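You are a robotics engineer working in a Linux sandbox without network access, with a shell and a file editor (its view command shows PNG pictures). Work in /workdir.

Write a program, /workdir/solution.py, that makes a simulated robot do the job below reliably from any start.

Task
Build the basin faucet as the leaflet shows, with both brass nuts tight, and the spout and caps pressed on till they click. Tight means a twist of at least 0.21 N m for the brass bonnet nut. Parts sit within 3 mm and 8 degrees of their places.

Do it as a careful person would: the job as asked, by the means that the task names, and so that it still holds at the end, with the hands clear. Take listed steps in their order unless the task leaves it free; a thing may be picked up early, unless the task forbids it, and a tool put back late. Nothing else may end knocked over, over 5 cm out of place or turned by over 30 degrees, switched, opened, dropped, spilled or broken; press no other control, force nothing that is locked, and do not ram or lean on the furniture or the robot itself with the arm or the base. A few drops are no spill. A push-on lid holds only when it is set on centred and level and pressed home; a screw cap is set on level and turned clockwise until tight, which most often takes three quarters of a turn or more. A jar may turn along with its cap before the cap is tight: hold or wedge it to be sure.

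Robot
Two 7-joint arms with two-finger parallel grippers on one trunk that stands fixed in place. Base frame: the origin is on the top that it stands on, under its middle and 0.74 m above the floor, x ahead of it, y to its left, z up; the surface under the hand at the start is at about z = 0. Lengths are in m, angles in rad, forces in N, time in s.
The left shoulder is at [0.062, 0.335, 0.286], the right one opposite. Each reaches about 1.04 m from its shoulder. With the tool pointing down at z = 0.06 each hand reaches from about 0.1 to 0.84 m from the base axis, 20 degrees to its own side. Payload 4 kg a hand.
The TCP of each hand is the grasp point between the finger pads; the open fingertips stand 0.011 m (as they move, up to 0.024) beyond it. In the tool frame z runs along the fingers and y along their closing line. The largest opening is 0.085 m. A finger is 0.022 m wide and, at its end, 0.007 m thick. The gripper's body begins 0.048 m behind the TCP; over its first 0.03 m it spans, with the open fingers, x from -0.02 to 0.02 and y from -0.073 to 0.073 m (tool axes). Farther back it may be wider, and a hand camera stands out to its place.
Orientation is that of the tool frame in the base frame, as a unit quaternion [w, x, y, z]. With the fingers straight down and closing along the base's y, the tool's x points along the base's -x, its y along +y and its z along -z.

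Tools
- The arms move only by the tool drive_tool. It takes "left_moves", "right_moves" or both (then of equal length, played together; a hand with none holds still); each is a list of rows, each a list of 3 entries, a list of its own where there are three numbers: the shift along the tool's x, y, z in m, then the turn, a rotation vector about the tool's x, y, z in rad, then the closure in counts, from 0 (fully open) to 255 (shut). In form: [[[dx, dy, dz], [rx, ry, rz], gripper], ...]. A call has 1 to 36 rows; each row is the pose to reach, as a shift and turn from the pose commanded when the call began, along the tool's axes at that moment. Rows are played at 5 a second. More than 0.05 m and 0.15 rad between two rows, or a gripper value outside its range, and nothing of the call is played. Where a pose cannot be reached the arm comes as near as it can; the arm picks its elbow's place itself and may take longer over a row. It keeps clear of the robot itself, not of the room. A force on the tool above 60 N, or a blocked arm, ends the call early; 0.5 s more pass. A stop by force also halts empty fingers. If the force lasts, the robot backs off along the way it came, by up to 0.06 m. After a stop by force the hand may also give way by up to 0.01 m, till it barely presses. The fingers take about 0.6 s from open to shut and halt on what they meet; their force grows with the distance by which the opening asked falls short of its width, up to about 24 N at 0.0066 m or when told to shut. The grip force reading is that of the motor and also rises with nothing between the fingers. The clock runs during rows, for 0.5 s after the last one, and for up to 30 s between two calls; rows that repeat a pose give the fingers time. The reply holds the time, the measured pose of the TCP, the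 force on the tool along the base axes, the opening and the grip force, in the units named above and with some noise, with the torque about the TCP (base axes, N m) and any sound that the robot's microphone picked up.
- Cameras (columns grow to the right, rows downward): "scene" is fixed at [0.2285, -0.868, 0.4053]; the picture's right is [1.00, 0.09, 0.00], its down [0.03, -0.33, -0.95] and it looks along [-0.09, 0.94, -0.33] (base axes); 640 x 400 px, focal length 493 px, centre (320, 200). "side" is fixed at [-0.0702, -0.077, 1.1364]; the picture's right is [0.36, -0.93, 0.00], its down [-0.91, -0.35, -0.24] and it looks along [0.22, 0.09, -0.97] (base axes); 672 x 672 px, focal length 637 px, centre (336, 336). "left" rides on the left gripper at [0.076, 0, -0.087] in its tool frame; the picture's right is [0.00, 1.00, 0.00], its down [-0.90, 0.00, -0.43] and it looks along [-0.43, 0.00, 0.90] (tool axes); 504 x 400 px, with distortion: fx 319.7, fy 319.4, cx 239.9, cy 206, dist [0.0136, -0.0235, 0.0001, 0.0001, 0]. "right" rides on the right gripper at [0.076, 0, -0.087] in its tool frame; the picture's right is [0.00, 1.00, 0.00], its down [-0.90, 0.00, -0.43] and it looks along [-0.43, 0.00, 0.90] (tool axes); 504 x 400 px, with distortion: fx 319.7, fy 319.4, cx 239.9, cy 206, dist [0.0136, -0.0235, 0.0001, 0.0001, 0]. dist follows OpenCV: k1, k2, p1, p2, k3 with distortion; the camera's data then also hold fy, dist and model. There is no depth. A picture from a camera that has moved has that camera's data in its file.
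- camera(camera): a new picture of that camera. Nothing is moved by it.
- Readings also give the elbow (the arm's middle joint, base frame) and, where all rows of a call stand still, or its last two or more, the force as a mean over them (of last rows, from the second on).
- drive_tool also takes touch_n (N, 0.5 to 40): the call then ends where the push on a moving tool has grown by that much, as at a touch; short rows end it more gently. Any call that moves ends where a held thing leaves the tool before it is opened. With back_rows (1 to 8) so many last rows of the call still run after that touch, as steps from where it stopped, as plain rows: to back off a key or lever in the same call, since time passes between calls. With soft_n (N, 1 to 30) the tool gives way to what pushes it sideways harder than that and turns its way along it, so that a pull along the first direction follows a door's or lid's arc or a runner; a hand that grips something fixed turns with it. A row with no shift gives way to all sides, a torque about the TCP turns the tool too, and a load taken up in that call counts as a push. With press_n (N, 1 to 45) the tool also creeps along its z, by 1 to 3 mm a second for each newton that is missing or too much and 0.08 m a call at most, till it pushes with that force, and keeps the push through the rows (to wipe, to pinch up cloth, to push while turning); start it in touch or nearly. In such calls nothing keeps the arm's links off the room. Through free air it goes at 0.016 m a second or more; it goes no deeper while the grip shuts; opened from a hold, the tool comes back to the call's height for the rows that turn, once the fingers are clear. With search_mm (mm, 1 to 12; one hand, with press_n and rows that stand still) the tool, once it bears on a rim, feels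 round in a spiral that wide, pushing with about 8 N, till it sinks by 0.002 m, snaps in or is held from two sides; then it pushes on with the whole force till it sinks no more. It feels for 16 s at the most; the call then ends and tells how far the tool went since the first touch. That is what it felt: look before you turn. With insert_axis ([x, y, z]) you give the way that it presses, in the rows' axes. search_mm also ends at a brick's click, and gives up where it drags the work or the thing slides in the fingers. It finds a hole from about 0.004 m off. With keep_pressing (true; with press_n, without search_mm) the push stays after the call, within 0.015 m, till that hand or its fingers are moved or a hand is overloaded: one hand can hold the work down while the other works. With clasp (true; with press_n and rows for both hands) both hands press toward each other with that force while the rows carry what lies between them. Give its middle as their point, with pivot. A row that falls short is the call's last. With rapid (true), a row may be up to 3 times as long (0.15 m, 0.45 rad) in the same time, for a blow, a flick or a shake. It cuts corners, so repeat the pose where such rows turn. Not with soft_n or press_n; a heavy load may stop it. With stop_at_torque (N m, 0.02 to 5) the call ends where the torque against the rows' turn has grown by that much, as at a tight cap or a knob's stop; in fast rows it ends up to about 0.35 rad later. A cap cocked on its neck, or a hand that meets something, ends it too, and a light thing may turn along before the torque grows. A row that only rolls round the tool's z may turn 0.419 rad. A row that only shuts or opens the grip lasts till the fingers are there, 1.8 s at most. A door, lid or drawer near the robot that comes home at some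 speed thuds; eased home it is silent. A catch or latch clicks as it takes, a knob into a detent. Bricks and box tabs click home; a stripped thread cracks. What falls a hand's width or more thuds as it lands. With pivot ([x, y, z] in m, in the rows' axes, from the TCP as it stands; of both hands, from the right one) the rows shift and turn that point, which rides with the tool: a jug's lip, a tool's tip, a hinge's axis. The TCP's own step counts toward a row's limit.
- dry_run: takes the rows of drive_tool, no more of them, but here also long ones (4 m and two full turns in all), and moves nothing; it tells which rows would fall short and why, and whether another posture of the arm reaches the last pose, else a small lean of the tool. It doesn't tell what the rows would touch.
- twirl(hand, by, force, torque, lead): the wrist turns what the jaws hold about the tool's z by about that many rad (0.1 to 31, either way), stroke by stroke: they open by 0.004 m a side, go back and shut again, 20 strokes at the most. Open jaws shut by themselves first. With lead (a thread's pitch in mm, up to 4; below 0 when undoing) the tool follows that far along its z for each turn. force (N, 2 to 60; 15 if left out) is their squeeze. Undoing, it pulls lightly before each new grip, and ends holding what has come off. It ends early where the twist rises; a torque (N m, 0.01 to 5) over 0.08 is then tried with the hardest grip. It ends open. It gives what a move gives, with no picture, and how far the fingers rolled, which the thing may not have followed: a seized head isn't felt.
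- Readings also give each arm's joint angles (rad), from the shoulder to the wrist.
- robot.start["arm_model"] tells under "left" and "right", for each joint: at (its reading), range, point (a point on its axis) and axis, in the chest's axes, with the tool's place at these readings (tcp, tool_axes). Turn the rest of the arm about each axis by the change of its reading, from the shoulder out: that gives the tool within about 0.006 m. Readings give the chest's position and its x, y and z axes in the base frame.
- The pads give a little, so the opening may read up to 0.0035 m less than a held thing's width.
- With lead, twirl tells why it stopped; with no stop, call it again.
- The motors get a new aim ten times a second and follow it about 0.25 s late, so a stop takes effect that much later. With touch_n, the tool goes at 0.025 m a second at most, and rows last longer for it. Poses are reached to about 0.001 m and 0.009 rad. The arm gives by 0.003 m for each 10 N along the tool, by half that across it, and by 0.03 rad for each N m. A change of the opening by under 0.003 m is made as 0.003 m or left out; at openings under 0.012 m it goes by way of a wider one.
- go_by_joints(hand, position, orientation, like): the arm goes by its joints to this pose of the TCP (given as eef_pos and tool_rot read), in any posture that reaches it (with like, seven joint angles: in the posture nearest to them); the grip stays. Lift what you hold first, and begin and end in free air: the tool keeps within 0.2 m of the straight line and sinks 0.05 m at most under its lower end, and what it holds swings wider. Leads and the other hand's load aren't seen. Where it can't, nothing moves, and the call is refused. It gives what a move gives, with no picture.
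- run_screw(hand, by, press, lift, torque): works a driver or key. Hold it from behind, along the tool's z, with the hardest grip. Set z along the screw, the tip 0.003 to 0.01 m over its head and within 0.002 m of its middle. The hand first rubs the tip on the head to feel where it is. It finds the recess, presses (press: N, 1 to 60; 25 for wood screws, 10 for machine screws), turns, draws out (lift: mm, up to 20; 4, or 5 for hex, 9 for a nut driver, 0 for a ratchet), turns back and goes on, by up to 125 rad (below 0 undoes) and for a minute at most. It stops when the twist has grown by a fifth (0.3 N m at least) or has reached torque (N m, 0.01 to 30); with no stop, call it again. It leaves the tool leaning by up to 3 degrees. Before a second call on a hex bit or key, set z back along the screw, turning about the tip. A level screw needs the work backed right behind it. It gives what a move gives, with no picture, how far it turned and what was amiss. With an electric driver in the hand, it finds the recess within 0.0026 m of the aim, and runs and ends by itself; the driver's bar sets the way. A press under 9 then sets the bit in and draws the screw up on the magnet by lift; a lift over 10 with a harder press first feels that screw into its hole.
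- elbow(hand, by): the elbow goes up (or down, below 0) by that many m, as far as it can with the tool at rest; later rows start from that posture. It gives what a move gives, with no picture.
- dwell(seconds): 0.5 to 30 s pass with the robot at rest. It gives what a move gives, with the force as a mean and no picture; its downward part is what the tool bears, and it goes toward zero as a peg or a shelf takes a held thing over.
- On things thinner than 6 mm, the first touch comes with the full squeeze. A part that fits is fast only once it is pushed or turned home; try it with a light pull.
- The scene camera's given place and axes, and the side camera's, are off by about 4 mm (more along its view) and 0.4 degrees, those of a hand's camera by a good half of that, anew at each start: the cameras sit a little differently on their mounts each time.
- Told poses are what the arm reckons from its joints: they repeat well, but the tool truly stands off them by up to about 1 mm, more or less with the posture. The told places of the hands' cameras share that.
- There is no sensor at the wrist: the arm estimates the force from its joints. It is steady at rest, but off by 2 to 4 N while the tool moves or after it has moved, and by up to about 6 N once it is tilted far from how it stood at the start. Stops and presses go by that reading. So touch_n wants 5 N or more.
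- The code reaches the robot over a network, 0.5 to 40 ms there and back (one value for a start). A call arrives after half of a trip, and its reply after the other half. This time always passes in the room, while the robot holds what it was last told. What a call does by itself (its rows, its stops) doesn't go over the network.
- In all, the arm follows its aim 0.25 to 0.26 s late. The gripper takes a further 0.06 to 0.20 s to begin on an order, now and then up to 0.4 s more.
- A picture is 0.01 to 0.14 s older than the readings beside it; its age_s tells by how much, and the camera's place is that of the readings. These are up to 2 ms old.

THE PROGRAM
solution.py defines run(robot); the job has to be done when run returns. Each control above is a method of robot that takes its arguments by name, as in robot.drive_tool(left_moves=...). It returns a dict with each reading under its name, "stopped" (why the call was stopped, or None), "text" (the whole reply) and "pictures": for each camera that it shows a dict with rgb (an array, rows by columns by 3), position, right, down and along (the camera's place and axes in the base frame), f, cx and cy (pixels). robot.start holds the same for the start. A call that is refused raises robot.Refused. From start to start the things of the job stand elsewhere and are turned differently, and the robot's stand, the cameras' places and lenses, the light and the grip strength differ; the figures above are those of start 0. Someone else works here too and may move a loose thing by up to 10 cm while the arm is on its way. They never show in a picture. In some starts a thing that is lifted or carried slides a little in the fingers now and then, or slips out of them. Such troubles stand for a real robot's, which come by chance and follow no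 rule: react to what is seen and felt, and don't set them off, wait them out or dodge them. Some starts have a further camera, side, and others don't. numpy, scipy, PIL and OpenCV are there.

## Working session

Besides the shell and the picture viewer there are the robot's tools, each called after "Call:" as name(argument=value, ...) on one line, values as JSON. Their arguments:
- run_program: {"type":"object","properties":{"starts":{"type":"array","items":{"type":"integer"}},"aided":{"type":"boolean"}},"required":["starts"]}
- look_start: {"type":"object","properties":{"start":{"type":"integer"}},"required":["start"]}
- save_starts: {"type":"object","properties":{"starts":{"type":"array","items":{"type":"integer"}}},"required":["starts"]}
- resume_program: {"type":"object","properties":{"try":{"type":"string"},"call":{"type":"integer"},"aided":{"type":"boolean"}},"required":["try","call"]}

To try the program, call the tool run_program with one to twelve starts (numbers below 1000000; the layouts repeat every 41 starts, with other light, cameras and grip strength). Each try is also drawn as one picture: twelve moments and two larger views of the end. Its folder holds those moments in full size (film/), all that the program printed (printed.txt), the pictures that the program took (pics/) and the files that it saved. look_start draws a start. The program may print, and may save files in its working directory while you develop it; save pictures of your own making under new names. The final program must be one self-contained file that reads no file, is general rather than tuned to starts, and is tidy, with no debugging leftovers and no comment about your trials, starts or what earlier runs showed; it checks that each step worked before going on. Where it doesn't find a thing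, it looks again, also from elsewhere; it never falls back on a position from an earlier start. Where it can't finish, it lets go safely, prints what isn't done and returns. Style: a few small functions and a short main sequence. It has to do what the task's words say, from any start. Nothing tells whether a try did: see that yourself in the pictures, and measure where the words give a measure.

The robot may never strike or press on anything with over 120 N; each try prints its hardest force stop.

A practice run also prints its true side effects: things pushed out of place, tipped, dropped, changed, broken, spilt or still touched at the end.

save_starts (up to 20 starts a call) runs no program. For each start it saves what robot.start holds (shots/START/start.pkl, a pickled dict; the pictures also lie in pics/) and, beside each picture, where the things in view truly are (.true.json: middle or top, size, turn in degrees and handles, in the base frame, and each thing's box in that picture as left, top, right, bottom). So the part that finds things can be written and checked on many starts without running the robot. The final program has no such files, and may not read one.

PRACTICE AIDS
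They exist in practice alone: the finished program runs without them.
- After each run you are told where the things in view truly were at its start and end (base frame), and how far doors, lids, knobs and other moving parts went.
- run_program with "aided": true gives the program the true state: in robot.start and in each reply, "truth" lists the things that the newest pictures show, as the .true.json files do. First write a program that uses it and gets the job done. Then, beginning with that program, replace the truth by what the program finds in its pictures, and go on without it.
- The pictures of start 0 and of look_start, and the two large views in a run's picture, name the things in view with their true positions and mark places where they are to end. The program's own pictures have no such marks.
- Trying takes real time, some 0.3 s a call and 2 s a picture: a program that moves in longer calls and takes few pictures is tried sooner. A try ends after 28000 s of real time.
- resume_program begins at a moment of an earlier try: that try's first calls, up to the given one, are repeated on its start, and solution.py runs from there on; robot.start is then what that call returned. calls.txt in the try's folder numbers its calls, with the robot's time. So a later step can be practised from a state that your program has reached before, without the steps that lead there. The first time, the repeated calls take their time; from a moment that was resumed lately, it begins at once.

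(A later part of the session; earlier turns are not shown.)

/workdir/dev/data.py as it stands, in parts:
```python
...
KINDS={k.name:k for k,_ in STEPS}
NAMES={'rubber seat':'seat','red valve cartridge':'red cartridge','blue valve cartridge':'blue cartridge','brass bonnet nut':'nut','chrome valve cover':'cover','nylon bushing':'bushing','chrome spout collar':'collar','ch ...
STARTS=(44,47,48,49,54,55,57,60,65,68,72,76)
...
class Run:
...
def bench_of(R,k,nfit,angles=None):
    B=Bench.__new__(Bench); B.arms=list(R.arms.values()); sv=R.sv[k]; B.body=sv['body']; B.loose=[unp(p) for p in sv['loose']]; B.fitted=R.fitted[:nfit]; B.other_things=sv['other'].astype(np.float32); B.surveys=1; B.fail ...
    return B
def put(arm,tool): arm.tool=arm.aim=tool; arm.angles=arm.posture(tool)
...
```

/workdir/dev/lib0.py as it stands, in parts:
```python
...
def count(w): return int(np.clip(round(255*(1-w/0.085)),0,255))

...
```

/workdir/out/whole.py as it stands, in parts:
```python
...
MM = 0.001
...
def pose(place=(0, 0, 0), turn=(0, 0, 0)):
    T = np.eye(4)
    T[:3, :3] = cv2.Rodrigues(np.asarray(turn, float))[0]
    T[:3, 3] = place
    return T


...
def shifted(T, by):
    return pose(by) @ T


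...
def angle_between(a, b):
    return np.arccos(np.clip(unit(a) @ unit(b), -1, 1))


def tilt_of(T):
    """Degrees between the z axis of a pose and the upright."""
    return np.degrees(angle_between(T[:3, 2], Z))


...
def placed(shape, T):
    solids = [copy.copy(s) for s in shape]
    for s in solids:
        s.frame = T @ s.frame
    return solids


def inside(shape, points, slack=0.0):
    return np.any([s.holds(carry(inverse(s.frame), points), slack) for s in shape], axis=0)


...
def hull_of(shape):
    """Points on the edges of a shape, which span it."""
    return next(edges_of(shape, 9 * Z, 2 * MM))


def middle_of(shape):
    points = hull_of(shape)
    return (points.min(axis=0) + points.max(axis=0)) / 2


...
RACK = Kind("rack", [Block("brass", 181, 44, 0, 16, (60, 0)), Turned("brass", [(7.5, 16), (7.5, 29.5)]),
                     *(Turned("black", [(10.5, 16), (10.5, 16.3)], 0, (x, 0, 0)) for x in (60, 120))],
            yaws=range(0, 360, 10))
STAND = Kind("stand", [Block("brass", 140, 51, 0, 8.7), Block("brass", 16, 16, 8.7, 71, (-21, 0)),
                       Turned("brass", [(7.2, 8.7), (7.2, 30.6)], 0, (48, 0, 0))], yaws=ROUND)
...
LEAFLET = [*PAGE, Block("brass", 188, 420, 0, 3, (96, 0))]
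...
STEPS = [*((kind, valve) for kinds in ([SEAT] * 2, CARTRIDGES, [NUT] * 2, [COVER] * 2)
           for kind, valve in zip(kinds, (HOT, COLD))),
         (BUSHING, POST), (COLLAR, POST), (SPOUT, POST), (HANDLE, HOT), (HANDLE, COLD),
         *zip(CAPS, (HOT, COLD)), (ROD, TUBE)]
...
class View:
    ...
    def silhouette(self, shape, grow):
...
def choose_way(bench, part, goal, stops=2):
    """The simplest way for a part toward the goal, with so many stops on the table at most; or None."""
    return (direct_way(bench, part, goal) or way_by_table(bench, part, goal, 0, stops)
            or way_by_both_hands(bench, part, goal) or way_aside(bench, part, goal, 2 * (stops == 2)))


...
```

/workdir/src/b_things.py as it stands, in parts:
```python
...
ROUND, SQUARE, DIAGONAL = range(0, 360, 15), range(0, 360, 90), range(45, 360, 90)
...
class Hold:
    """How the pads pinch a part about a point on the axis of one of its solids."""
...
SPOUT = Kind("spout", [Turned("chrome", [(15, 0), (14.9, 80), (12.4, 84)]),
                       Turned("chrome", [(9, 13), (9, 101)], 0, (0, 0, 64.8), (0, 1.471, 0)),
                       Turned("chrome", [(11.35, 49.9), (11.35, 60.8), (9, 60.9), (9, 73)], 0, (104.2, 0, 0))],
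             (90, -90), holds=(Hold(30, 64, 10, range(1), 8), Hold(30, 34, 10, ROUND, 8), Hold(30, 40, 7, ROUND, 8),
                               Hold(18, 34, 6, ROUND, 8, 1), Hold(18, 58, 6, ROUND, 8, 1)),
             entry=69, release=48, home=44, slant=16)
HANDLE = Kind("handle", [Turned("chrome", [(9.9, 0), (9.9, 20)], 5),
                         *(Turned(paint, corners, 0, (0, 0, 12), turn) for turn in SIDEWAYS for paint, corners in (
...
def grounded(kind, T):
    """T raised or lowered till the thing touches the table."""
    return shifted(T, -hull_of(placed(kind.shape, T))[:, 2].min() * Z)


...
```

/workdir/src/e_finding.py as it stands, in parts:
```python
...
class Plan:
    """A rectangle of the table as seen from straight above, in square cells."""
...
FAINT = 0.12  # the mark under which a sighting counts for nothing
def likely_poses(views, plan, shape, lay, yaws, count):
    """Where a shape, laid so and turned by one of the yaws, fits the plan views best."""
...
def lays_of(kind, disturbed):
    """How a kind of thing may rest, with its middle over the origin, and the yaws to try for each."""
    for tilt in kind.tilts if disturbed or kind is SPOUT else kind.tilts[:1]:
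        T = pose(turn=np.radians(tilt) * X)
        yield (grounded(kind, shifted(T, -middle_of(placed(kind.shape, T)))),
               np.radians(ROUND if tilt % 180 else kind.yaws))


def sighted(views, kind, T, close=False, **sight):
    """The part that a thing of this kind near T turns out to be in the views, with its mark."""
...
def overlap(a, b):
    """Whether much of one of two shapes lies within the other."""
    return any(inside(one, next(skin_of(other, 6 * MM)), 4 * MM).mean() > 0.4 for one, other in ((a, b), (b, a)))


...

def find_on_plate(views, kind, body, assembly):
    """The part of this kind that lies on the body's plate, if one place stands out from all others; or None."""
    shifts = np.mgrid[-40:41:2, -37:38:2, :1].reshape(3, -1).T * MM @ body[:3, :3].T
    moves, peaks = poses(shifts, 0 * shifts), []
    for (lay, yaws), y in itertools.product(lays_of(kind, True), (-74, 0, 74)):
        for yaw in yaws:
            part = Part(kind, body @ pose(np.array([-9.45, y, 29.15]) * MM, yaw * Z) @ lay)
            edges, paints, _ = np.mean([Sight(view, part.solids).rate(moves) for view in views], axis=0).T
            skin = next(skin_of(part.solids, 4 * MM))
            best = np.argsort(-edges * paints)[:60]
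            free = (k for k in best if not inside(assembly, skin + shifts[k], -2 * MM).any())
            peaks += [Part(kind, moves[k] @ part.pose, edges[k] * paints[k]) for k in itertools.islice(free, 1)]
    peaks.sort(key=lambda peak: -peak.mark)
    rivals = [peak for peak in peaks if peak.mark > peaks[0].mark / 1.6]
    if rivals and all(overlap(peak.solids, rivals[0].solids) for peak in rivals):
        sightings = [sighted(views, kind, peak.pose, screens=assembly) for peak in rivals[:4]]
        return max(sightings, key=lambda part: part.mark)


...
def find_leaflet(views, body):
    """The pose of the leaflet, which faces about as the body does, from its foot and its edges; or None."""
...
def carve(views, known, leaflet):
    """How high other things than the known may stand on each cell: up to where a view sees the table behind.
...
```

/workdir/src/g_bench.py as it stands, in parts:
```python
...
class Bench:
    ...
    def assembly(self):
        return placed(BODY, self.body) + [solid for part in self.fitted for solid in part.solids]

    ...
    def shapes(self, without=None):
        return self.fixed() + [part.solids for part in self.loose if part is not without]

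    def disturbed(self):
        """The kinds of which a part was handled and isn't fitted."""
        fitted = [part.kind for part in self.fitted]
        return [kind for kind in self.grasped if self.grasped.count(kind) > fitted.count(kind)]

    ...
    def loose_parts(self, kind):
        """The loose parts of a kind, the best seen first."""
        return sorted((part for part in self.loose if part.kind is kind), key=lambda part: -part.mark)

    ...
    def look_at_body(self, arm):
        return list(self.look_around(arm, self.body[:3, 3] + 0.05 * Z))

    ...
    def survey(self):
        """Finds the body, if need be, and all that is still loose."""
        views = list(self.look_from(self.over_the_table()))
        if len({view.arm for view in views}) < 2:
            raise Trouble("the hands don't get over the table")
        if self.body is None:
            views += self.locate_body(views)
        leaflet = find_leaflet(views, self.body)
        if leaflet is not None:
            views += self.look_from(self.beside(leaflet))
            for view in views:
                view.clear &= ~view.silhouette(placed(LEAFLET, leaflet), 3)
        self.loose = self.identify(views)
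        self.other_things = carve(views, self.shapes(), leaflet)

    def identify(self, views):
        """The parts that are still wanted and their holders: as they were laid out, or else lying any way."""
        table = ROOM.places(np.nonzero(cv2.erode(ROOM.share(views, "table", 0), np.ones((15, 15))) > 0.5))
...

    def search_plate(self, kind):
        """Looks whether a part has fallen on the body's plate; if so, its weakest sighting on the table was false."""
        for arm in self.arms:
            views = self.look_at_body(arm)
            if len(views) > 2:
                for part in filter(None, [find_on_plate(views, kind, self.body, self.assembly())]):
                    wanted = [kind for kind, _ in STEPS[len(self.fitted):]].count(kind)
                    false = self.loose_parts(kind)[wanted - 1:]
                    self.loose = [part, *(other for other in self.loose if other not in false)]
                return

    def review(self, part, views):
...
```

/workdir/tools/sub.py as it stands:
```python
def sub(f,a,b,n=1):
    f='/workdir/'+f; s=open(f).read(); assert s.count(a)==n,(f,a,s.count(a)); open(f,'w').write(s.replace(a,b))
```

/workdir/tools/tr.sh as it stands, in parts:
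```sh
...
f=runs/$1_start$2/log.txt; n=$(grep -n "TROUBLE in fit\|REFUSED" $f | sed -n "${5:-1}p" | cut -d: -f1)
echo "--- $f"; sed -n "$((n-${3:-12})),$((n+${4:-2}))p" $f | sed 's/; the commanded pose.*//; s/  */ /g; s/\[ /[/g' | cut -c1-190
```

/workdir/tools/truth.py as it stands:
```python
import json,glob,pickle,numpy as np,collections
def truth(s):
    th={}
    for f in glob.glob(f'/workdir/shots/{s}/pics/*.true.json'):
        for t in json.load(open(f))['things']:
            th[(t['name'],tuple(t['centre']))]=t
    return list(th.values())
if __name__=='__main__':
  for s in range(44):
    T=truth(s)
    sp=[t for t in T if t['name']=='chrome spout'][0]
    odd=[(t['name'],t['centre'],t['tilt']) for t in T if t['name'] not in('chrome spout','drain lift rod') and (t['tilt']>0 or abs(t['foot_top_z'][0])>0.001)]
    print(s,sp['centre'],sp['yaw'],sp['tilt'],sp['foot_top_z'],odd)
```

```bash
cd /workdir; sed -n '690,790p' runs/032_start221/log.txt | sed 's/; the commanded pose.*//; s/  */ /g; s/\[ /[/g' | cut -c1-200
```

```text
 695 1327.6 . drive l 2 [0. 0. 0.] -> [306. -335.2 23.8] F [-1.6 0. -1.1] o 43.6 
 697 1328.7 feel_load= v129 [-0.07 -0.01 23.83] [0. 0.11] true-est [0.07 0.23 0.03] yaw -67.0/0 tilt 0/0 cpu 0.2
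 698 1330.5 . drive l 5 [0. 0. -40.] -> [306.1 -335.6 64.1] F [-0.4 0.4 -1.7] o 43.6 
 698 1330.5 set_on 
 698 1330.5 line_up 
 699 1333.5 . go_by l -> [305.3 -140.1 197.8] F [1. 0.2 -1.8] o 43.6 miss 0.3 dq 0.03
 700 1334.7 . drive l 3 [0.04 -0.1 60. ] -> [305.2 -140. 137.9] F [-0.8 0.1 -1.3] o 43.6 
 701 1338.0 . drive l 14 [0. -0. 0.] -> [304.6 -139.3 137.5] F [0.2 -0.2 -1.1] o 43.6 
 704 1342.5 . drive l 14 [-0. 0. 0.] -> [305.2 -139.9 138. ] F [0.3 0.9 -2.1] o 43.6 
 706 1343.6 LOGFAIL feel_load TypeError("<lambda>() got an unexpected keyword argument 'view'")
 706 1343.6 as_seen= v130 v131 [-0.07 0.27 -0.11] -0.04 cpu 0.2
 707 1345.3 . drive l 4 [-0. -0.27 38.62] -> [305. -139.7 99.3] F [-0.4 1. -1.1] o 43.6 
 709 1346.4 feel_load= v132 [-0.15 -0.01 23.32] [-0.2 0.06] true-est [0.21 -0.41 -0.58] yaw -97.0/-30 tilt 1/0 cpu 0.2
 709 1346.4 slip_in 
 710 1347.6 . drive l 2 [0.02 -0.01 5.5 ] -> [304.9 -139.9 93.2] F [-0.1 0.3 -1.5] o 43.6 
 711 1350.9 . drive l 14 [0.17 -0.06 40.5 ] {'touch_n': 6} -> [305.3 -139.9 53.8] F [-0.4 -0.2 -0.4] o 43.6 
 711 1350.9 let_go 
 712 1351.9 . drive l 1 [-0. 0. 0.] -> [305. -139.9 52.9] F [0.8 1.1 -1.1] o 53.2 
 713 1352.8 . drive l 2 [-0. 0. 0.] -> [305.1 -139.9 53.1] F [0.8 1.1 -1.1] o 53.2 
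 714 1354.1 . drive l 4 [0. 0. -30.] -> [305.4 -139.8 83.2] F [0.9 0.2 0. ] o 53.2 
 715 1355.2 . drive l 2 [-0. -0. -60.] -> [305.6 -140. 143.8] F [-0.6 0.5 0.3] o 53.2 
 715 1355.2 check 
 717 1356.3 shows= v133 True true-est [0.07 0.05 0. ] yaw -97.0/-30 tilt 0/0 cpu 0.1
 717 1356.3 fit =========== 10 spout (0, 0)
 717 1356.3 make_room_for_spout 
 717 1356.3 choose_way= spout [328.72 -332.87 17.09] tilt 94 right slant 86 goal [460. 0. 330.] THEN left slant 0 goal [304.93 -140.05 48.04] cpu 0.9
 717 1356.3 take 
 717 1356.3 choose_way= spout [328.72 -332.87 17.09] tilt 94 right slant 86 goal [460. 0. 330.] THEN left slant 0 goal [304.93 -140.05 48.04] cpu 1.0
 718 1361.4 . go_by l -> [572.3 -36.8 522.9] F [-0.5 -0.9 1. ] o 53.2 miss 0.9 dq 0.01
 719 1363.3 . go_by l -> [497.4 263. 923.2] F [-0.8 -1.6 0.6] o 53.2 miss 0.8 dq 0.01
 720 1365.8 . go_by r -> [625.2 -291.8 463.6] F [-0.1 0.7 -0.4] o 85.2 miss 0.9 dq 0.02
 721 1368.3 . go_by r -> [377.3 -336.1 117.3] F [-0.9 0. 0.4] o 85.2 miss 0.1 dq 0.01
 722 1369.4 . drive r 1 [-0. 0. 0.] -> [377.2 -336. 117.3] F [-0.7 0. 0.8] o 40.4 
 723 1370.3 . drive r 2 [-0. 0. 0.] -> [377.3 -336. 117.3] F [-0.7 0. 0.9] o 40.4 
 724 1373.7 . drive r 14 [-0. 0. 0.] -> [377.3 -335.8 117.6] F [-0.7 0.9 -0.3] o 40.4 
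 727 1378.2 . drive r 14 [0. 0. 0.] -> [377.1 -336.2 117.8] F [-0.9 -1. 0. ] o 40.4 
 729 1379.3 sighted spout [328.21 -335.71 15.73] tilt 90 mark 0.53
 729 1379.3 review= v134 v135 [328.21 -335.71 15.73] true-est [2.11 1.37 -1.03] yaw 82.0/82 tilt 90/90 cpu 0.8
 729 1379.3 grasp 
 730 1381.2 . drive r 2 [-3.39 2.18 54.27] -> [365.4 -339.1 64.4] F [-0.7 0.4 0.7] o 40.4 
 731 1383.3 . drive r 8 [-0. 0. 35.] {'touch_n': 8} -> [362.5 -340.6 29.8] F [0.2 -0.1 -0.1] o 40.4 
 732 1384.4 . drive r 1 [-0. 0. 0.] -> [362.7 -340.5 29.8] F [0.3 0.3 0.1] o 30.0 
 733 1385.4 . drive r 2 [-0. 0. 0.] -> [362.7 -340.5 29.8] F [0.5 -0.5 0.1] o 30.0 
 735 1386.4 feel_load= v136 [-33.73 0.03 16.51] [57.13 -0.05] true-est [3.26 1.57 -1.05] yaw 82.0/82 tilt 90/90 cpu 1.3
 736 1389.2 . drive r 5 [-2.89 1.53 -39.87] -> [362.4 -340.6 68.8] F [-0.1 0.5 -1.6] o 30.0 
 736 1389.2 hand_over 
 737 1395.6 . go_by r -> [459.6 13.5 365. ] F [-1.2 1.2 -0.8] o 30.0 miss 0.3 dq 0.02
 739 1396.7 feel_load= v137 [-33.73 0.03 16.51] [57.13 -0.05] true-est [-2.56 1.7 1.31] yaw -89.0/180 tilt 43/43 cpu 1.3
 740 1401.7 . go_by l -> [460.2 113.5 453.1] F [0.7 -0.9 1.5] o 53.2 miss 0.6 dq 0.04
 741 1402.9 . drive l 1 [-0. -0. 0.] -> [460.2 113.5 453. ] F [0.7 -1. 1.5] o 41.2 
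 742 1403.8 . drive l 2 [-0. -0. 0.] -> [460.2 113.5 453. ] F [0.7 -1. 1.6] o 41.2 
 744 1404.8 grasp 
 745 1406.1 . drive l 2 [-1.34 -2.2 54.5 ] -> [458.9 77.8 411.2] F [0.8 -1.7 2.5] o 41.2 
 746 1408.3 . drive l 8 [0. 0. 35.] {'touch_n': 8} -> [459.5 54. 385.9] F [0.5 -0.3 1.9] o 41.2 
 747 1409.2 . drive l 1 [0. 0. 0.] -> [459.5 53.9 386. ] F [0.3 -1.1 2. ] o 30.0 
 748 1410.2 . drive l 2 [0. 0. 0.] -> [459.5 53.9 386.1] F [0.3 -0.9 2. ] o 30.0 
 750 1411.2 feel_load= v139 [-0.72 0.03 77.54] [-0.05 -0.02] true-est [-2.2 1.15 2.04] yaw -89.0/-179 tilt 43/44 cpu 1.3
 750 1411.2 let_go 
 751 1413.6 . drive r 1 [0. -0. 0.] -> [459.6 13.2 365.1] F [-1.6 0.8 0.9] o 39.6 
 752 1414.5 . drive r 2 [0. -0. 0.] -> [459.6 13.2 364.7] F [-1.6 0.9 0.7] o 39.6 
 753 1415.7 . drive r 3 [0. 0. -30.] -> [459.9 -7.8 386.9] F [-2.1 1.7 0.6] o 39.6 
 754 1416.8 . drive r 3 [0. -0. -60.] -> [459.3 -48. 431.4] F [-1.9 2.5 0.3] o 39.6 
 755 1422.0 . go_by r -> [497.3 -261.9 923.5] F [-1.3 0. -1.7] o 39.6 miss 0.8 dq 0.08
 755 1422.0 set_on 
 755 1422.0 line_up 
 756 1426.2 . go_by l -> [306.3 -139.9 190.8] F [0.3 0.8 -0.6] o 30.0 miss 1.0 dq 0.02
 757 1430.3 . drive l 14 [0. 0. 0.] -> [305.6 -140.3 191.3] F [-0.4 1.5 -1.3] o 30.0 
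 760 1434.8 . drive l 14 [0. 0. 0.] -> [305.7 -140.5 191.8] F [-0.7 0.7 -0.9] o 30.0 
 762 1435.9 TROUBLE in feel_load the spout has swung round in the fingers
 762 1435.9 TROUBLE in line_up the spout has swung round in the fingers
 762 1435.9 TROUBLE in set_on the spout has swung round in the fingers
 762 1435.9 TROUBLE in fit the spout has swung round in the fingers
 762 1435.9 free_hands 
 762 1435.9 put_away 
 763 1437.7 . drive l 1 [0. 0. 0.] -> [305.8 -140.4 191.8] F [-0.8 0.7 -0.9] o 30.0 
 765 1438.8 feel_load= v142 [58.07 0.37 40.31] [-52.7 -0.31] true-est [-1.01 1.61 -4.9 ] yaw -91.0/180 tilt 74/67 cpu 1.0
 765 1438.8 set_down 
 766 1442.8 . drive l 3 [-0.11 -0.09 -90. ] -> [305.8 -139.4 281.3] F [-0.2 0.7 -1.3] o 30.0 
 767 1449.0 . go_by l -> [419.4 -76.4 131.3] F [-1. 0.1 -1.5] o 30.0 miss 0.4 dq 0.01
 768 1449.9 . drive l 2 [19.28 0. 22.98] -> [419.6 -76.3 100.5] F [-1.4 1.5 -2.2] o 30.0 
 770 1451.0 feel_load= v143 [51.5 0.15 44.09] [-51.99 -0.11] true-est [-2.65 -2.94 -7.26] yaw 149.0/57 tilt 36/25 cpu 1.0
 771 1453.3 . drive l 4 [14.88 -0.81 9.33] {'touch_n': 8} -> [417.5 -81.2 85.1] F [-1.6 0. -0.4] o 30.0 
 772 1455.8 . drive l 6 [6.5 -0.24 8.24] {'touch_n': 5} -> [417. -81.6 74.8] F [-0.8 1.1 1.3] o 30.0 
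 772 1455.8 let_go 
 773 1456.9 . drive l 1 [-0. -0. 0.] -> [417.1 -81.4 73.5] F [-0.5 0.9 -0.6] o 38.4 
 774 1457.8 . drive l 2 [-0. -0. 0.] -> [417.2 -81.4 73.8] F [-0.4 0.8 -0.6] o 38.4 
 775 1459.0 . drive l 3 [-0. -0. -30.] -> [408.6 -97.8 97.8] F [-0.6 0.4 -1.2] o 38.4 
 776 1459.9 . drive l 2 [0. -0. -60.] -> [392.4 -131.7 144.3] F [-2. 0.7 -1.6] o 38.4 
 776 1459.9 survey 
 777 1463.9 . go_by l -> [311. 309.8 434.7] F [-0.3 1. -1.4] o 38.4 miss 0.3 dq 0.03
 778 1465.1 . drive l 1 [0. 0. 0.] -> [310.9 309.9 434.7] F [-0.4 1. -1.5] o 84.8 
 779 1466.0 . drive l 2 [0. 0. 0.] -> [310.9 309.9 434.7] F [-0.4 1. -1.5] o 84.8 
 782 1469.2 . go_by l -> [420.3 319.2 418.9] F [-0.4 0.5 -0.9] o 84.8 miss 0.5 dq 0.10
 785 1472.6 . go_by l -> [567.8 233.8 404. ] F [-1.6 -0.2 -0.1] o 84.8 miss 0.6 dq 0.02
 788 1476.1 . go_by l -> [584.1 46.8 404.4] F [-0.7 0.4 0.1] o 84.8 miss 0.2 dq 0.02
 791 1480.1 . go_by l -> [477.1 176.9 416.7] F [-0.5 0.7 -0.4] o 84.8 miss 0.5 dq 0.04
 792 1481.2 . drive l 1 [0. -0. 0.] -> [477.2 176.8 416.5] F [-0.5 0.7 -0.4] o 44.9 
 793 1482.1 . drive l 2 [0. -0. 0.] -> [477.2 176.8 416.5] F [-0.5 0.7 -0.4] o 44.9 
 796 1485.2 . go_by l -> [317.7 100.6 421.3] F [-0.2 1. -0.9] o 44.9 miss 0.4 dq 0.20
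 797 1486.3 . drive l 1 [0. 0. 0.] -> [317.7 100.6 421.3] F [-0.1 1. -1.1] o 84.8 
 798 1487.2 . drive l 2 [0. 0. 0.] -> [317.8 100.5 421.2] F [-0.1 1. -1.1] o 84.8 
```

```bash
cd /workdir; cp -r src src_v10; python - <<'E'
import sys; sys.path.insert(0,'tools')
from sub import sub
sub('src/b_things.py','''             (90, -90), holds=(Hold(30, 64, 10, range(1), 8), Hold(30, 34, 10, ROUND, 8), Hold(30, 40, 7, ROUND, 8),
                               Hold(18, 34, 6, ROUND, 8, 1), Hold(18, 58, 6, ROUND, 8, 1)),
             entry=69, release=48, home=44, slant=16)
''','''             (90, -90), ROUND, (Hold(30, 64, 10, range(1), 8), Hold(30, 34, 10, ROUND, 8), Hold(30, 40, 7, ROUND, 8),
                                Hold(18, 34, 6, ROUND, 8, 1), Hold(18, 58, 6, ROUND, 8, 1)),
             entry=69, release=48, home=44, slant=16)
ARCH = 26.5 * Y  # the turn (degrees) with which the spout stands on its foot and its nozzle
''')
sub('src/e_finding.py','''    for tilt in kind.tilts if disturbed or kind is SPOUT else kind.tilts[:1]:
        T = pose(turn=np.radians(tilt) * X)
        yield (grounded(kind, shifted(T, -middle_of(placed(kind.shape, T)))),
               np.radians(ROUND if tilt % 180 else kind.yaws))
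''','''    tilts = kind.tilts if disturbed or kind is SPOUT else kind.tilts[:1]
    for turn in [tilt * X for tilt in tilts] + [ARCH] * (disturbed and kind is SPOUT):
        T = pose(turn=np.radians(turn))
        yield (grounded(kind, shifted(T, -middle_of(placed(kind.shape, T)))),
               np.radians(ROUND if turn[0] % 180 else kind.yaws))
''')
sub('src/e_finding.py','''def find_on_plate(views, kind, body, assembly):''','''def sightings_on(views, kind, holder):
    """The parts of this kind that seem to lie on a holder's base, and aren't its own holes or posts."""
    base, *fittings = holder.solids
    plan, sightings = Plan(base.frame[:3, 3] - 0.15, base.frame[:3, 3] + 0.15, 2 * MM), []
    for lay, yaws in lays_of(kind, True):
        for T in likely_poses(views, plan, kind.shape, shifted(lay, 2 * base.half[2] * Z), yaws, 8):
            middle = middle_of(placed(kind.shape, T))
            if inside([base], middle * (1, 1, 0), 2 * MM) and not inside(fittings, middle, 5 * MM):
                sightings.append(sighted(views, kind, T))
    return sightings


def find_on_plate(views, kind, body, assembly):''')
E
cd dev; cat > m1.py <<'E'
from data import *
from l10 import resurvey
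def surveys(R):
    out=[];cur=[]
    for i,x in enumerate(R.V):
        if x['stack'][:1]==['survey']: cur.append(i)
        elif cur: out.append(cur); cur=[]
    return out+[cur]*bool(cur)
if __name__=='__main__':
  for name in ('032_start221','032_start226'):
    R=Run(name); print(name,[(s[0],len(s),R.V[s[0]]['call'],R.V[s[0]]['step']) for s in surveys(R)],len(R.sv))
  T=pose(turn=np.radians(26.5)*Y); T=grounded(SPOUT,T)
  for s in placed(SPOUT.shape,T): print(hull_of([s])[:,2].min()*1e3)
E
python m1.py
```

```text
032_start221 [(0, 24, 6, 0), (66, 16, 370, 5), (97, 16, 538, 7), (144, 16, 781, 10), (170, 16, 908, 10), (194, 16, 1023, 10), (218, 16, 1128, 10), (242, 16, 1231, 10)] 8
032_start226 [(0, 23, 7, 0), (58, 32, 299, 3), (108, 16, 556, 4), (142, 16, 758, 6), (167, 16, 884, 7), (195, 16, 1025, 7), (222, 16, 1137, 7), (240, 16, 1219, 7), (263, 16, 1323, 7)] 10
0.20796546425021212
20.641959282833135
0.0
```

```bash
cd /workdir; python - <<'E'
import sys; sys.path.insert(0,'tools')
from sub import sub
sub('src/e_finding.py','''def sightings_on(views, kind, holder):
    """The parts of this kind that seem to lie on a holder's base, and aren't its own holes or posts."""
''','''def find_on_holder(views, kind, holder):
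    """The likeliest part of this kind on a holder's base, other than the holder's own holes and posts; or None."""
''')
sub('src/e_finding.py','''                sightings.append(sighted(views, kind, T))
    return sightings
''','''                sightings.append(sighted(views, kind, T))
    return max(sightings, key=lambda part: part.mark, default=None)
''')
sub('src/g_bench.py','''        self.loose = self.identify(views)
''','''        self.loose = self.identify(views)
        holders = self.loose_parts(RACK) + self.loose_parts(STAND)
        for kind, holder in itertools.product(dict.fromkeys(self.disturbed()), holders):
            self.consider(find_on_holder(views, kind, holder), 1.3)
''')
sub('src/g_bench.py','''    def search_plate(self, kind):
        """Looks whether a part has fallen on the body's plate; if so, its weakest sighting on the table was false."""
        for arm in self.arms:
            views = self.look_at_body(arm)
            if len(views) > 2:
                for part in filter(None, [find_on_plate(views, kind, self.body, self.assembly())]):
                    wanted = [kind for kind, _ in STEPS[len(self.fitted):]].count(kind)
                    false = self.loose_parts(kind)[wanted - 1:]
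                    self.loose = [part, *(other for other in self.loose if other not in false)]
                return
''','''    def consider(self, part, lead):
        """Takes a part seen on top of something for the weakest sighting of its kind, if it fits by so much better."""
        if part:
            wanted = [kind for kind, _ in STEPS[len(self.fitted):]].count(part.kind)
            weakest = self.loose_parts(part.kind)[wanted - 1:]
            others = [other for other in self.loose if other not in weakest]
            taken = any(other.kind.holds and overlap(part.solids, other.solids) for other in others)
            if not taken and part.mark > max([FAINT, *(lead * other.mark for other in weakest)]):
                self.loose = [part, *others]

    def search_plate(self, kind):
        """Looks whether a part has fallen on the body's plate."""
        for arm in self.arms:
            views = self.look_at_body(arm)
            if len(views) > 2:
                return self.consider(find_on_plate(views, kind, self.body, self.assembly()), 0)
''')
E
cd dev; cat > m2.py <<'E'
from data import *
from m1 import surveys
def again(name,k,kinds,show=None,n=16):
    R=Run(name); idx=surveys(R)[k][-n:]; vs=[R.view(i) for i in idx]; step=R.V[idx[0]]['step']
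    B=bench_of(R,0,step); B.grasped=[p.kind for p in B.fitted]+kinds
    for a in B.arms: put(a,a.rest)
    t=time.time(); leaflet=find_leaflet(vs,B.body)
    if leaflet is not None:
        for view in vs: view.clear &= ~view.silhouette(placed(LEAFLET, leaflet), 3)
    B.loose=B.identify(vs); t1=time.time()-t
    print(name,k,'step',step,'table:',[(p.kind.name,(middle_of(p.solids)*1e3).round(),round(tilt_of(p.pose)),round(p.mark,2)) for p in B.loose if p.kind in kinds])
    for kind,h in itertools.product(kinds,B.loose_parts(RACK)+B.loose_parts(STAND)):
        p=find_on_holder(vs,kind,h); n0=list(B.loose); B.consider(p,1.3)
        print('   on',h.kind.name,p and (kind.name,(middle_of(p.solids)*1e3).round(),round(tilt_of(p.pose)),round(p.mark,2)),'TAKEN'*(p in B.loose))
    B.other_things=carve(vs,B.shapes(),leaflet)
    print('   true',[(t['centre'],t['tilt']) for i in idx for t in R.V[i]['truth'] or [] if NAMES.get(t['name']) in [k.name for k in kinds]][-2:],'%.0f+%.0fs'%(t1,time.time()-t-t1))
    kind,spot=STEPS[step]; goal=B.body@pose(np.array([*spot,kind.release])*MM)
    for p in B.loose_parts(kind):
        w=choose_way(B,p,goal); print('   way',w and (w.arm.side,w.final,bool(w.taker),round(np.degrees(angle_between((p.pose@w.grip)[:3,2],-Z)))),flush=True)
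if __name__=='__main__':
    name=sys.argv[1]
    for k in sys.argv[3:]: again(name,int(k),[KINDS[sys.argv[2]]])
E
(OMP_NUM_THREADS=1 python m2.py 032_start221 spout 3 4 5 > /tmp/a.txt 2>&1 &) ; sleep 3; OMP_NUM_THREADS=1 python m2.py 032_start226 cover 3 4 5 2>&1; sleep 20; cat /tmp/a.txt
```

```text
032_start226 3 step 6 table: [('cover', array([ 315., -416.,   21.]), 180, np.float64(0.34)), ('cover', array([555., 494.,  21.]), 0, np.float64(0.58))]
   on rack ('cover', array([401., 303.,  37.]), 0, np.float64(0.38)) 
   on stand None 
   true [([0.555, 0.494, 0.021], 0), ([0.401, 0.302, 0.038], 0)] 48+7s
   way ('left', True, False, 0)
   way ('right', False, True, 0)
032_start226 4 step 7 table: [('cover', array([ 221., -479.,   23.]), 94, np.float64(0.27))]
   on rack ('cover', array([401., 303.,  37.]), 0, np.float64(0.42)) TAKEN
   on stand None 
   true [([0.305, 0.14, 0.051], 0), ([0.401, 0.302, 0.038], 0)] 48+7s
   way ('left', True, False, 0)
032_start226 5 step 7 table: [('cover', array([439., 175.,  21.]), 0, np.float64(0.24))]
   on rack ('cover', array([400., 303.,  37.]), 0, np.float64(0.28)) 
   on stand None 
   true [([0.305, 0.14, 0.051], 0), ([0.401, 0.302, 0.038], 0)] 39+4s
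   way ('left', True, False, 0)
032_start221 3 step 10 table: [('spout', array([460., -49.,  16.]), 88, np.float64(0.49))]
   on rack ('spout', array([502., 150.,  21.]), 100, np.float64(0.08)) 
   on stand ('spout', array([ 404., -433.,   53.]), 38, np.float64(0.09)) 
   true [([0.463, -0.046, 0.013], 90), ([0.463, -0.046, 0.013], 90)] 44+13s
   way ('right', False, True, 4)
032_start221 4 step 10 table: [('spout', array([423.,  46.,  36.]), 24, np.float64(0.61))]
   on rack ('spout', array([513., 158.,  52.]), 38, np.float64(0.08)) 
   on stand ('spout', array([ 436., -478.,   18.]), 97, np.float64(0.05)) 
   true [([0.424, 0.051, 0.024], 27), ([0.424, 0.051, 0.024], 27)] 40+9s
   way ('left', True, False, 17)
032_start221 5 step 10 table: [('spout', array([422.,  45.,  44.]), 28, np.float64(0.6))]
   on rack ('spout', array([502., 147.,  22.]), 107, np.float64(0.06)) 
   on stand ('spout', array([ 418., -499.,   48.]), 20, np.float64(0.07)) 
   true [([0.424, 0.051, 0.024], 27), ([0.424, 0.051, 0.024], 27)] 41+7s
   way ('left', True, False, 20)
```

```bash
cd /workdir/dev; cat > m3.py <<'E'
from data import *
for name in sys.argv[1:]:
    R=Run(name); n=[i for i,x in enumerate(R.V) if 'survey' not in x['stack']][0]; vs=[R.view(i) for i in range(14)]
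    B=bench_of(R,0,0); leaflet=find_leaflet(vs,B.body)
    if leaflet is not None:
        for view in vs: view.clear &= ~view.silhouette(placed(LEAFLET, leaflet), 3)
    s=''
    for kind in dict.fromkeys(k for k,_ in STEPS):
        s+=' %s %.2f:'%(kind.name.replace('cartridge','car'),min(p.mark for p in B.loose_parts(kind)))
        for h in B.loose_parts(RACK)+B.loose_parts(STAND):
            p=find_on_holder(vs,kind,h)
            s+='-' if p is None else ' %.2f'%p.mark+'t'*any(o.kind.holds and overlap(p.solids,o.solids) for o in B.loose)
    print(name,s,flush=True)
E
(OMP_NUM_THREADS=1 python m3.py 032_start221 032_start207 032_start218 032_start1026 > /tmp/a.txt 2>&1 &) ; sleep 2; OMP_NUM_THREADS=1 python m3.py 032_start226 032_start222 032_start225 032_start228 2>&1; sleep 10; cat /tmp/a.txt
```

```text
032_start226  seat 0.69: 0.10- red car 0.64:-- blue car 0.63:-- nut 0.85: 0.09 0.13 cover 0.60: 0.07- bushing 0.61: 0.05- collar 0.54: 0.06- spout 0.52:-- handle 0.40:-- red cap 0.71: 0.04- blue cap 0.82: 0.04- rod 0.20:--
032_start222  seat 0.70:-- red car 0.43:-- blue car 0.59:-- nut 0.83: 0.08 0.07 cover 0.59:-- bushing 0.58:-- collar 0.77:-- spout 0.55:-- handle 0.40:-- red cap 0.36:-- blue cap 0.61:-- rod 0.49:--
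032_start225  seat 0.75: 0.13- red car 0.52:-- blue car 0.66:-- nut 0.87: 0.11 0.21 cover 0.61: 0.08- bushing 0.83: 0.02- collar 0.78: 0.08- spout 0.50: 0.07- handle 0.50:-- red cap 0.82: 0.06- blue cap 0.63: 0.06- rod 0.33: 0.07-
032_start228  seat 0.83:-- red car 0.47:-- blue car 0.68:-- nut 0.91: 0.11 0.09 cover 0.68:-- bushing 0.51: 0.05- collar 0.77:-- spout 0.59: 0.08- handle 0.42:-- red cap 0.60: 0.03- blue cap 0.67: 0.03- rod 0.12:--
032_start221  seat 0.77: 0.09- red car 0.57:-- blue car 0.65:-- nut 0.91: 0.11 0.12 cover 0.65: 0.08- bushing 0.73: 0.04- collar 0.47: 0.09- spout 0.57: 0.07- handle 0.36:-- red cap 0.82: 0.03 0.02 blue cap 0.70: 0.03 0.02 rod 0.25: 0.19-
032_start207  seat 0.79: 0.15- red car 0.65:-- blue car 0.45:-- nut 0.85: 0.24 0.13 cover 0.66:-- bushing 0.65:-- collar 0.78: 0.06- spout 0.46: 0.07t- handle 0.29:-- red cap 0.71: 0.05- blue cap 0.81: 0.05- rod 0.40: 0.18-
032_start218  seat 0.71: 0.13- red car 0.57:-- blue car 0.51:-- nut 0.78: 0.11 0.12 cover 0.59:-- bushing 0.59:- 0.01 collar 0.72: 0.04- spout 0.51: 0.06- handle 0.35:-- red cap 0.83:- 0.02 blue cap 0.74:- 0.02 rod 0.32:- 0.12
032_start1026  seat 0.82: 0.18- red car 0.60:-- blue car 0.39:-- nut 0.90: 0.22 0.09 cover 0.66:-- bushing 0.60: 0.03- collar 0.76: 0.05- spout 0.50: 0.11- handle 0.47:-- red cap 0.68:-- blue cap 0.77:-- rod 0.27:--
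```

```bash
cd /workdir; grep -h "find_on_plate=" runs/0*/log.txt | cut -c1-150 | grep -v None | head; python - <<'E'
import sys; sys.path.insert(0,'tools')
from sub import sub
sub('src/e_finding.py','''    return max(sightings, key=lambda part: part.mark, default=None)
''','''    return max((part for part in sightings if part.mark > 2 * FAINT), key=lambda part: part.mark, default=None)
''')
sub('src/g_bench.py','''self.consider(find_on_holder(views, kind, holder), 1.3)''','''self.consider(find_on_holder(views, kind, holder), 0.7)''')
sub('src/g_bench.py','''    def consider(self, part, lead):
        """Takes a part seen on top of something for the weakest sighting of its kind, if it fits by so much better."""
''','''    def consider(self, part, share):
        """Takes a part seen on top of something for the weakest sighting of its kind, given that share of its mark."""
''')
sub('src/g_bench.py','''            if not taken and part.mark > max([FAINT, *(lead * other.mark for other in weakest)]):
''','''            if not taken and all(part.mark > share * other.mark for other in weakest):
''')
E
sed -n '/def review/,$p' src/g_bench.py; grep -n "surveys\|fit ====" runs/032_start226/log.txt | sed -n 8,14p; sed -n '740,790p' runs/032_start226/log.txt | sed 's/; the commanded pose.*//; s/  */ /g; s/\[ /[/g' | cut -c1-150 | tail -22
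```

```text
 300  542.6 find_on_plate= [531.07  66.84  29.27] 0.46 true-est [-0.07  0.16  0.73] yaw 166.0/90 tilt 0/0 cpu 14.7
 448  789.8 find_on_plate= [324.34  33.6   46.09] 0.57 true-est [-0.57 -0.51  0.88] yaw -4.0/172 tilt 103/103 cpu 32.5
    def review(self, part, views):
        """Measures a loose part in close views, and seeks it there if it was moved or may lie otherwise."""
        if part.kind is ROD and tilt_of(part.pose) < 45:
            rack, = self.loose_parts(RACK)
            self.review(rack, views)
            seen = standing_rod(views, rack.pose @ IN_RACK, True)
        elif hull_of(part.solids)[:, 2].min() > 0.02:
            seen = sighted(views, part.kind, part.pose, True, screens=self.assembly())
        else:
            seen = sighted(views, part.kind, part.pose, True)
            if seen.mark < max(FAINT, part.mark / 2) or part.kind in self.disturbed():
                plan = Plan(part.pose[:3, 3] - 0.2, part.pose[:3, 3] + 0.2, 2 * MM)
                for found in find_parts(views, plan, [part.kind], self.shapes(part), [part.kind]):
                    seen = found if found.mark > 1.1 * seen.mark else seen
        if seen.mark < np.clip(part.mark / 2, FAINT, 0.3):
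            raise Trouble(f"the {part.kind.name} is no longer where it was")
        part.pose = seen.pose
615: 622 1073.0 fit =========== 4 nut (0, -80)
674: 663 1273.4 fit =========== 5 nut (0, 80)
753: 729 1508.5 fit =========== 6 cover (0, -80)
840: 824 1634.1 fit =========== 6 cover (0, -80)
888: 865 1724.3 fit =========== 7 cover (0, 80)
977: 950 1871.1 fit =========== 7 cover (0, 80)
1174:1102 2208.9 fit =========== 7 cover (0, 80)
 743 1533.8 . drive l 8 [0. 0. 35.] {'touch_n': 8} -> [376.6 465.8 37.2] F [-1.4 0.7 2.3] o 52.4 
 744 1535.4 . drive l 1 [0. 0. 0.] -> [376.7 465.7 37.4] F [-1.2 0.5 2.5] o 41.2 
 745 1536.4 . drive l 2 [0. 0. 0.] -> [376.7 465.7 37.4] F [-1.2 0.5 2.4] o 41.2 
 747 1537.4 feel_load= v141 [0.71 -0.13 37.09] [-1.32 0.2 ] true-est [0.1 0.13 -0.3 ] yaw 49.0/1 tilt 0/1 cpu 0.4
 748 1539.3 . drive l 5 [0. 0. -40.] -> [376.8 466.1 78. ] F [-2.1 0. -1.5] o 41.2 
 748 1539.3 set_on 
 748 1539.3 line_up 
 749 1541.6 . go_by l -> [395.5 285.8 159.5] F [0.5 0.2 1.6] o 37.2 miss 190.5 dq 0.52 STOP: stopped (left hand): the held thing left the tool
 749 1541.6 TROUBLE in line_up the fingers don't hold the cover
 749 1541.6 TROUBLE in set_on the fingers don't hold the cover
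 749 1541.6 TROUBLE in fit the fingers don't hold the cover
 749 1541.6 free_hands 
 749 1541.6 let_go 
 750 1542.5 . drive l 1 [-0. 0. 0.] -> [395.9 287.9 158.1] F [-0.5 -0.7 -0.1] o 51.2 
 751 1543.5 . drive l 2 [0. -0. 0.] -> [396. 287.9 158.2] F [-0.3 -0.6 0.1] o 51.2 
 752 1544.6 . drive l 3 [0. 0. -30.] -> [395.9 287.9 189.6] F [-1.7 0.3 0.4] o 51.2 
 753 1545.8 . drive l 3 [0. 0. -60.] -> [396.1 287.9 249. ] F [-0.8 1.2 -0.3] o 51.2 
 753 1545.8 survey 
 754 1548.2 . go_by l -> [342.6 285.9 385.8] F [-0.8 -0.1 -1.5] o 51.2 miss 0.4 dq 0.15
 755 1549.7 . drive l 1 [-0. 0. 0.] -> [342.6 285.9 385.7] F [-0.9 0. -1.4] o 85.3 
 756 1550.7 . drive l 2 [-0. 0. 0.] -> [342.6 285.8 385.7] F [-1. -0.2 -1.3] o 85.3 
 759 1553.7 . go_by l -> [451.7 297.8 366.7] F [-1.2 0. 0.2] o 85.3 miss 0.7 dq 0.03
```

```bash
cd /workdir; python - <<'E'
import sys; sys.path.insert(0,'tools')
from sub import sub
sub('src/g_bench.py','''        elif hull_of(part.solids)[:, 2].min() > 0.02:
''','''        elif hull_of(part.solids)[:, 2].min() > 6 * MM:  # it is on the body or on a holder
''')
E
cat tools/build.sh; ls dev tools | tr '\n' ' '; python tools/lint.py
```

```text
#!/bin/bash
# build.sh [dev]
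cd /workdir; cat src/*.py > solution.py
[ "$1" = dev ] && cat dev/logwrap.py >> solution.py
python -c "import ast;ast.parse(open('solution.py').read())" && wc -l solution.py
dev: ba.py ba2.py clean.py d1.py data.py e1.py e2.py e3.py e4.py e5.py e6.py e7.py e8.py exp1.py exp2.py exp3.py fitdim.py l1.py l10.py l11.py l12.py l13.py l2.py l3.py l4.py l5.py l6.py l7.py l8.py l9.py lib0.py lib1.py logwrap.py m1.py m2.py m3.py m4.py m5.py mc.py mc2.py measure.py n1.py n2.py o1.py o2.py o3.py o4.py o5.py p1.py p10.py p11.py p2.py p3.py p4.py p5.py p6.py p7.py p8.py p9.py q1.py q2.py q3.py q4.py q5.py q6.py q7.py r1.py r2.py r3.py r4.py r5.py s1.py s10.py s11.py s12.py s13.py s2.py s3.py s4.py s5.py s6.py s7.py s8.py s9.py stub.py t1.py u1.py u2.py u3.py u4.py u5.py u6.py u7.py u8.py u9.py v1.py v10.py v11.py v2.py v3.py v4.py v5.py v6.py v7.py v8.py v9.py w1.py w2.py w3.py w4.py x1.py x2.py x3.py x4.py x5.py x6.py x7.py x8.py y1.py y2.py y3.py y4.py y5.py y6.py y7.py z1.py z10.py z2.py z3.py z4.py z5.py z6.py z7.py z8.py z9.py  tools: build.sh ends.py leaf.py lint.py ranges.py reach.py replay.py sheet.py sub.py tr.sh truth.py unused local eye in edges 162
unused local step in edges 162
unused local step in skin 165
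unused local points in inside 179
unused local slack in inside 179
unused local eye in edges_of 188
unused local step in edges_of 188
unused local step in skin_of 205
unused local w in fingers 360
unused local tip in fingers 360
unused local w in pad_marks 369
unused local tip in pad_marks 369
unused local shape in refine 702
unused local sight in refine 702
unused local shape in match 709
unused local sight in match 709
unused local sight in calibrate_on_fingers 726
unused local mounts in moves 749
unused local found in moves 749
unused local views in likely_poses 799
unused local views in find_parts 877
unused local plan in find_parts 877
unused local disturbed in find_parts 877
unused local moves in find_on_plate 897
unused local height in covered 933
unused local known in carve 953
unused local arm in fitting 1048
unused local T in fitting 1048
unused local lift in fitting 1048
unused local goal in way_by_both_hands 1175
unused local puts in way_by_both_hands 1175
unused local robot in __init__ 1258
unused local without in shapes 1272
unused local fitted in disturbed 1275
unused local aside in over_the_table 1296
unused local pinch in swung 1431
unused local z in genexpr 1697
unused local rgb in _look2 1825
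unused local r in _surveyed 1836
unused local b in lambda 1841
unused local r in lambda 1842
unused local b in lambda 1842
unused local b in lambda 1855
unused local a in lambda 1856
unused local a in lambda 1857
unused local a in lambda 1858
unused local a in lambda 1859
unused local a in lambda 1860
unused local a in lambda 1861
unused local a in lambda 1863
unused local k in lambda 1863
stored only {'__defaults__'}
longest functions [(26, 'likely_poses'), (24, '__init__'), (23, 'travel'), (23, '__init__'), (22, 'carve'), (20, 'grips_of'), (20, 'fit'), (20, 'feel_load')]
```

```bash
cd /workdir; f() { sed -n "$1p" runs/032_start221/log.txt | sed 's/; the commanded pose.*//; s/  */ /g; s/\[ /[/g' | cut -c1-170; }; f 345,353; echo; f 515,524; echo; f 868,886; grep -h "feel_load=" runs/032_start221/log.txt | awk '{print $1,$4,$5,$6,$7,$8,$9,$10,$11}' | sed 's/true-est.*//' | head -60 | tr '\n' ';' | cut -c1-2500
```

```text
 352 690.3 review= v63 v64 [226.39 307.65 0.63] true-est [-0.39 0.35 -0.63] yaw -86.0/0 tilt 0/0 cpu 0.1
 352 690.3 grasp 
 353 691.5 . drive r 2 [-0.09 0.01 54.37] -> [226.5 307.8 61.1] F [1. -0.3 0.6] o 43.9 
 354 693.6 . drive r 8 [0. 0. 35.] {'touch_n': 8} -> [226.3 307.4 26.7] F [-0.3 0.4 0.7] o 43.9 
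 355 695.3 . drive r 1 [0. 0. 0.] -> [226.3 307.4 26.8] F [-0.6 0.5 1. ] o 32.4 
 356 696.2 . drive r 2 [0. 0. 0.] -> [226.3 307.4 26.8] F [-0.5 0.5 0.7] o 32.4 
 358 697.2 feel_load= v65 [0.26 -0.04 26.17] [0.02 0.16] true-est [-0.4 0.35 -0.63] yaw -86.0/-0 tilt 0/0 cpu 0.3
 359 698.9 . drive r 5 [0. 0. -40.] -> [226.3 307.9 65.1] F [-0.3 -0.3 -0.5] o 28.3 STOP: stopped in row 5 (right hand): the held thing left the tool
 359 698.9 TROUBLE in take the fingers don't hold the nut

 519 1053.3 . drive l 14 [0. 0. 0.] -> [310.9 96.9 127.3] F [0.6 0.9 -1.3] o 52.8 
 522 1057.8 . drive l 14 [0. 0. 0.] -> [311.4 96. 127.2] F [-0.6 0.5 -0.2] o 52.8 
 524 1058.9 sighted cover [311.34 96.83 0.1 ] tilt 0 mark 0.77
 524 1058.9 review= v95 v96 [311.34 96.83 0.1 ] true-est [-0.34 0.17 -0.1 ] yaw 95.0/0 tilt 0/0 cpu 0.2
 524 1058.9 grasp 
 525 1060.1 . drive l 2 [-0.09 -0.29 54.9 ] -> [311.4 96.8 72.2] F [-0.3 0.4 -0.4] o 52.8 
 526 1062.3 . drive l 8 [0. 0. 35.] {'touch_n': 8} -> [311.2 97.3 37.3] F [-2. -0.9 -0.3] o 52.8 
 527 1063.4 . drive l 1 [0. 0. 0.] -> [311.1 97.4 37.2] F [-2. -0.9 -0.3] o 36.8 
 528 1064.3 . drive l 2 [0. 0. 0.] -> [311.2 97.4 37.3] F [-1.9 -0.8 -0.3] o 36.8 
 529 1065.4 TROUBLE in feel_load the fingers don't hold the cover

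 869 1629.3 . drive l 2 [0. 0. 0.] -> [459.2 116.8 450.2] F [0.4 -0.5 2. ] o 40.4 
 871 1630.3 grasp 
 872 1631.8 . drive l 2 [0.37 -1.38 53.07] -> [459.5 81.3 410.6] F [0.3 -0.7 1.6] o 40.4 
 873 1633.7 . drive l 7 [0. 0. 35.] {'touch_n': 8} -> [459.9 56.3 386. ] F [2. -0.9 2.4] o 40.4 
 874 1634.7 . drive l 1 [0. 0. 0.] -> [459.7 56.3 386.1] F [0.7 -1.9 2.4] o 30.0 
 875 1635.6 . drive l 2 [0. 0. 0.] -> [459.7 56.1 386.1] F [0.4 -1.7 3.3] o 30.0 
 877 1636.7 feel_load= v165 [-1.58 -0.26 77.96] [1.72 0.27] true-est [-1.44 -0.99 0.46] yaw -90.0/178 tilt 44/45 cpu 1.2
 877 1636.7 let_go 
 878 1638.8 . drive r 1 [0. 0. 0.] -> [459.9 14.7 364.3] F [-1.8 0.7 -0.8] o 39.6 
 879 1639.7 . drive r 2 [0. 0. 0.] -> [459.9 14.7 364. ] F [-1.8 0.6 -0.7] o 39.6 
 880 1640.9 . drive r 3 [0. 0. -30.] -> [460.1 -6.7 386. ] F [-0.7 0.9 -0.9] o 39.6 
 881 1642.0 . drive r 3 [0. 0. -60.] -> [459.2 -48.6 428.9] F [-1. 1.6 -0.3] o 39.6 
 882 1647.3 . go_by r -> [497.8 -262.6 923.4] F [-0.6 1.3 -1.5] o 39.6 miss 0.9 dq 0.01
 882 1647.3 set_on 
 882 1647.3 line_up 
 883 1652.5 . go_by l -> [304.3 -139.9 191.6] F [-0.6 1.6 -0.3] o 30.0 miss 0.4 dq 0.01
 884 1655.9 . drive l 14 [0. 0. 0.] -> [304.4 -140.4 192. ] F [0.3 1.6 -0.2] o 30.0 
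 887 1660.4 . drive l 14 [-0. -0. 0.] -> [303.8 -139.6 192.5] F [-0.8 1.9 0.3] o 30.0 
 889 1661.4 TROUBLE in feel_load the spout has swung round in the fingers
114 v26 [ 0.12 0.01 27.56] [ 0.04 -0.11];125 v29 [ 0.12 0.01 27.56] [ 0.04 -0.11];151 v33 [ 0.09 -0.01 27.65] [0.07 0.09] ;162 v36 [ 0.09 -0.01 27.65] [0.07 0.09] ;202 v42 [-0.68 0.28 61.31] [ 1.16 -0.39] ;213 v45 [-0.68 0.28 61.31] [ 1.16 -0.39] ;250 v49 [ 0.23 -0.2 59.96] [-0.01 0.26] ;261 v52 [-0.51 -0.02 63.4 ] [ 0.97 -0.;281 v55 [-0.51 -0.02 63.4 ] [ 0.97 -0.;315 v59 [-0.11 -0.09 25.55] [-0.16 0.37] ;326 v62 [-0.11 -0.09 25.55] [-0.16 0.37] ;358 v65 [ 0.26 -0.04 26.17] [0.02 0.16] ;452 v84 [ 0.14 -0.02 26.39] [-0.08 0.08] ;463 v87 [ 0.14 -0.02 26.39] [-0.08 0.08] ;488 v90 [ 1.01 -0.08 36.97] [-1.77 -0. ];499 v93 [ 1.01 -0.08 36.97] [-1.77 -0. ];621 v115 [-0.05 0.07 36.87] [-1.81 -0.17] ;632 v118 [-0.05 0.07 36.87] [-1.81 -0.17] ;658 v122 [-0.23 0.01 25.68] [ 0.09 -0.07] ;669 v125 [-0.63 -0.01 25.27] [2.6 0.1] ;697 v129 [-0.07 -0.01 23.83] [0. 0.11] ;709 v132 [-0.15 -0.01 23.32] [-0.2 0.06] ;735 v136 [-33.73 0.03 16.51] [57.13 -0.05] ;739 v137 [-33.73 0.03 16.51] [57.13 -0.05] ;750 v139 [-0.72 0.03 77.54] [-0.05 -0.02] ;765 v142 [58.07 0.37 40.31] [-52.7 -0.31] ;770 v143 [51.5 0.15 44.09] [-51.99 -0.11] ;862 v162 [-34.06 -0.02 14.61] [57.27 0.04] ;866 v163 [-34.06 -0.02 14.61] [57.27 0.04] ;877 v165 [-1.58 -0.26 77.96] [1.72 0.27] ;892 v168 [51.61 0.35 57.16] [-46.03 -0.25] ;897 v169 [49.01 0.84 59.09] [-45.79 -0.67] ;
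```

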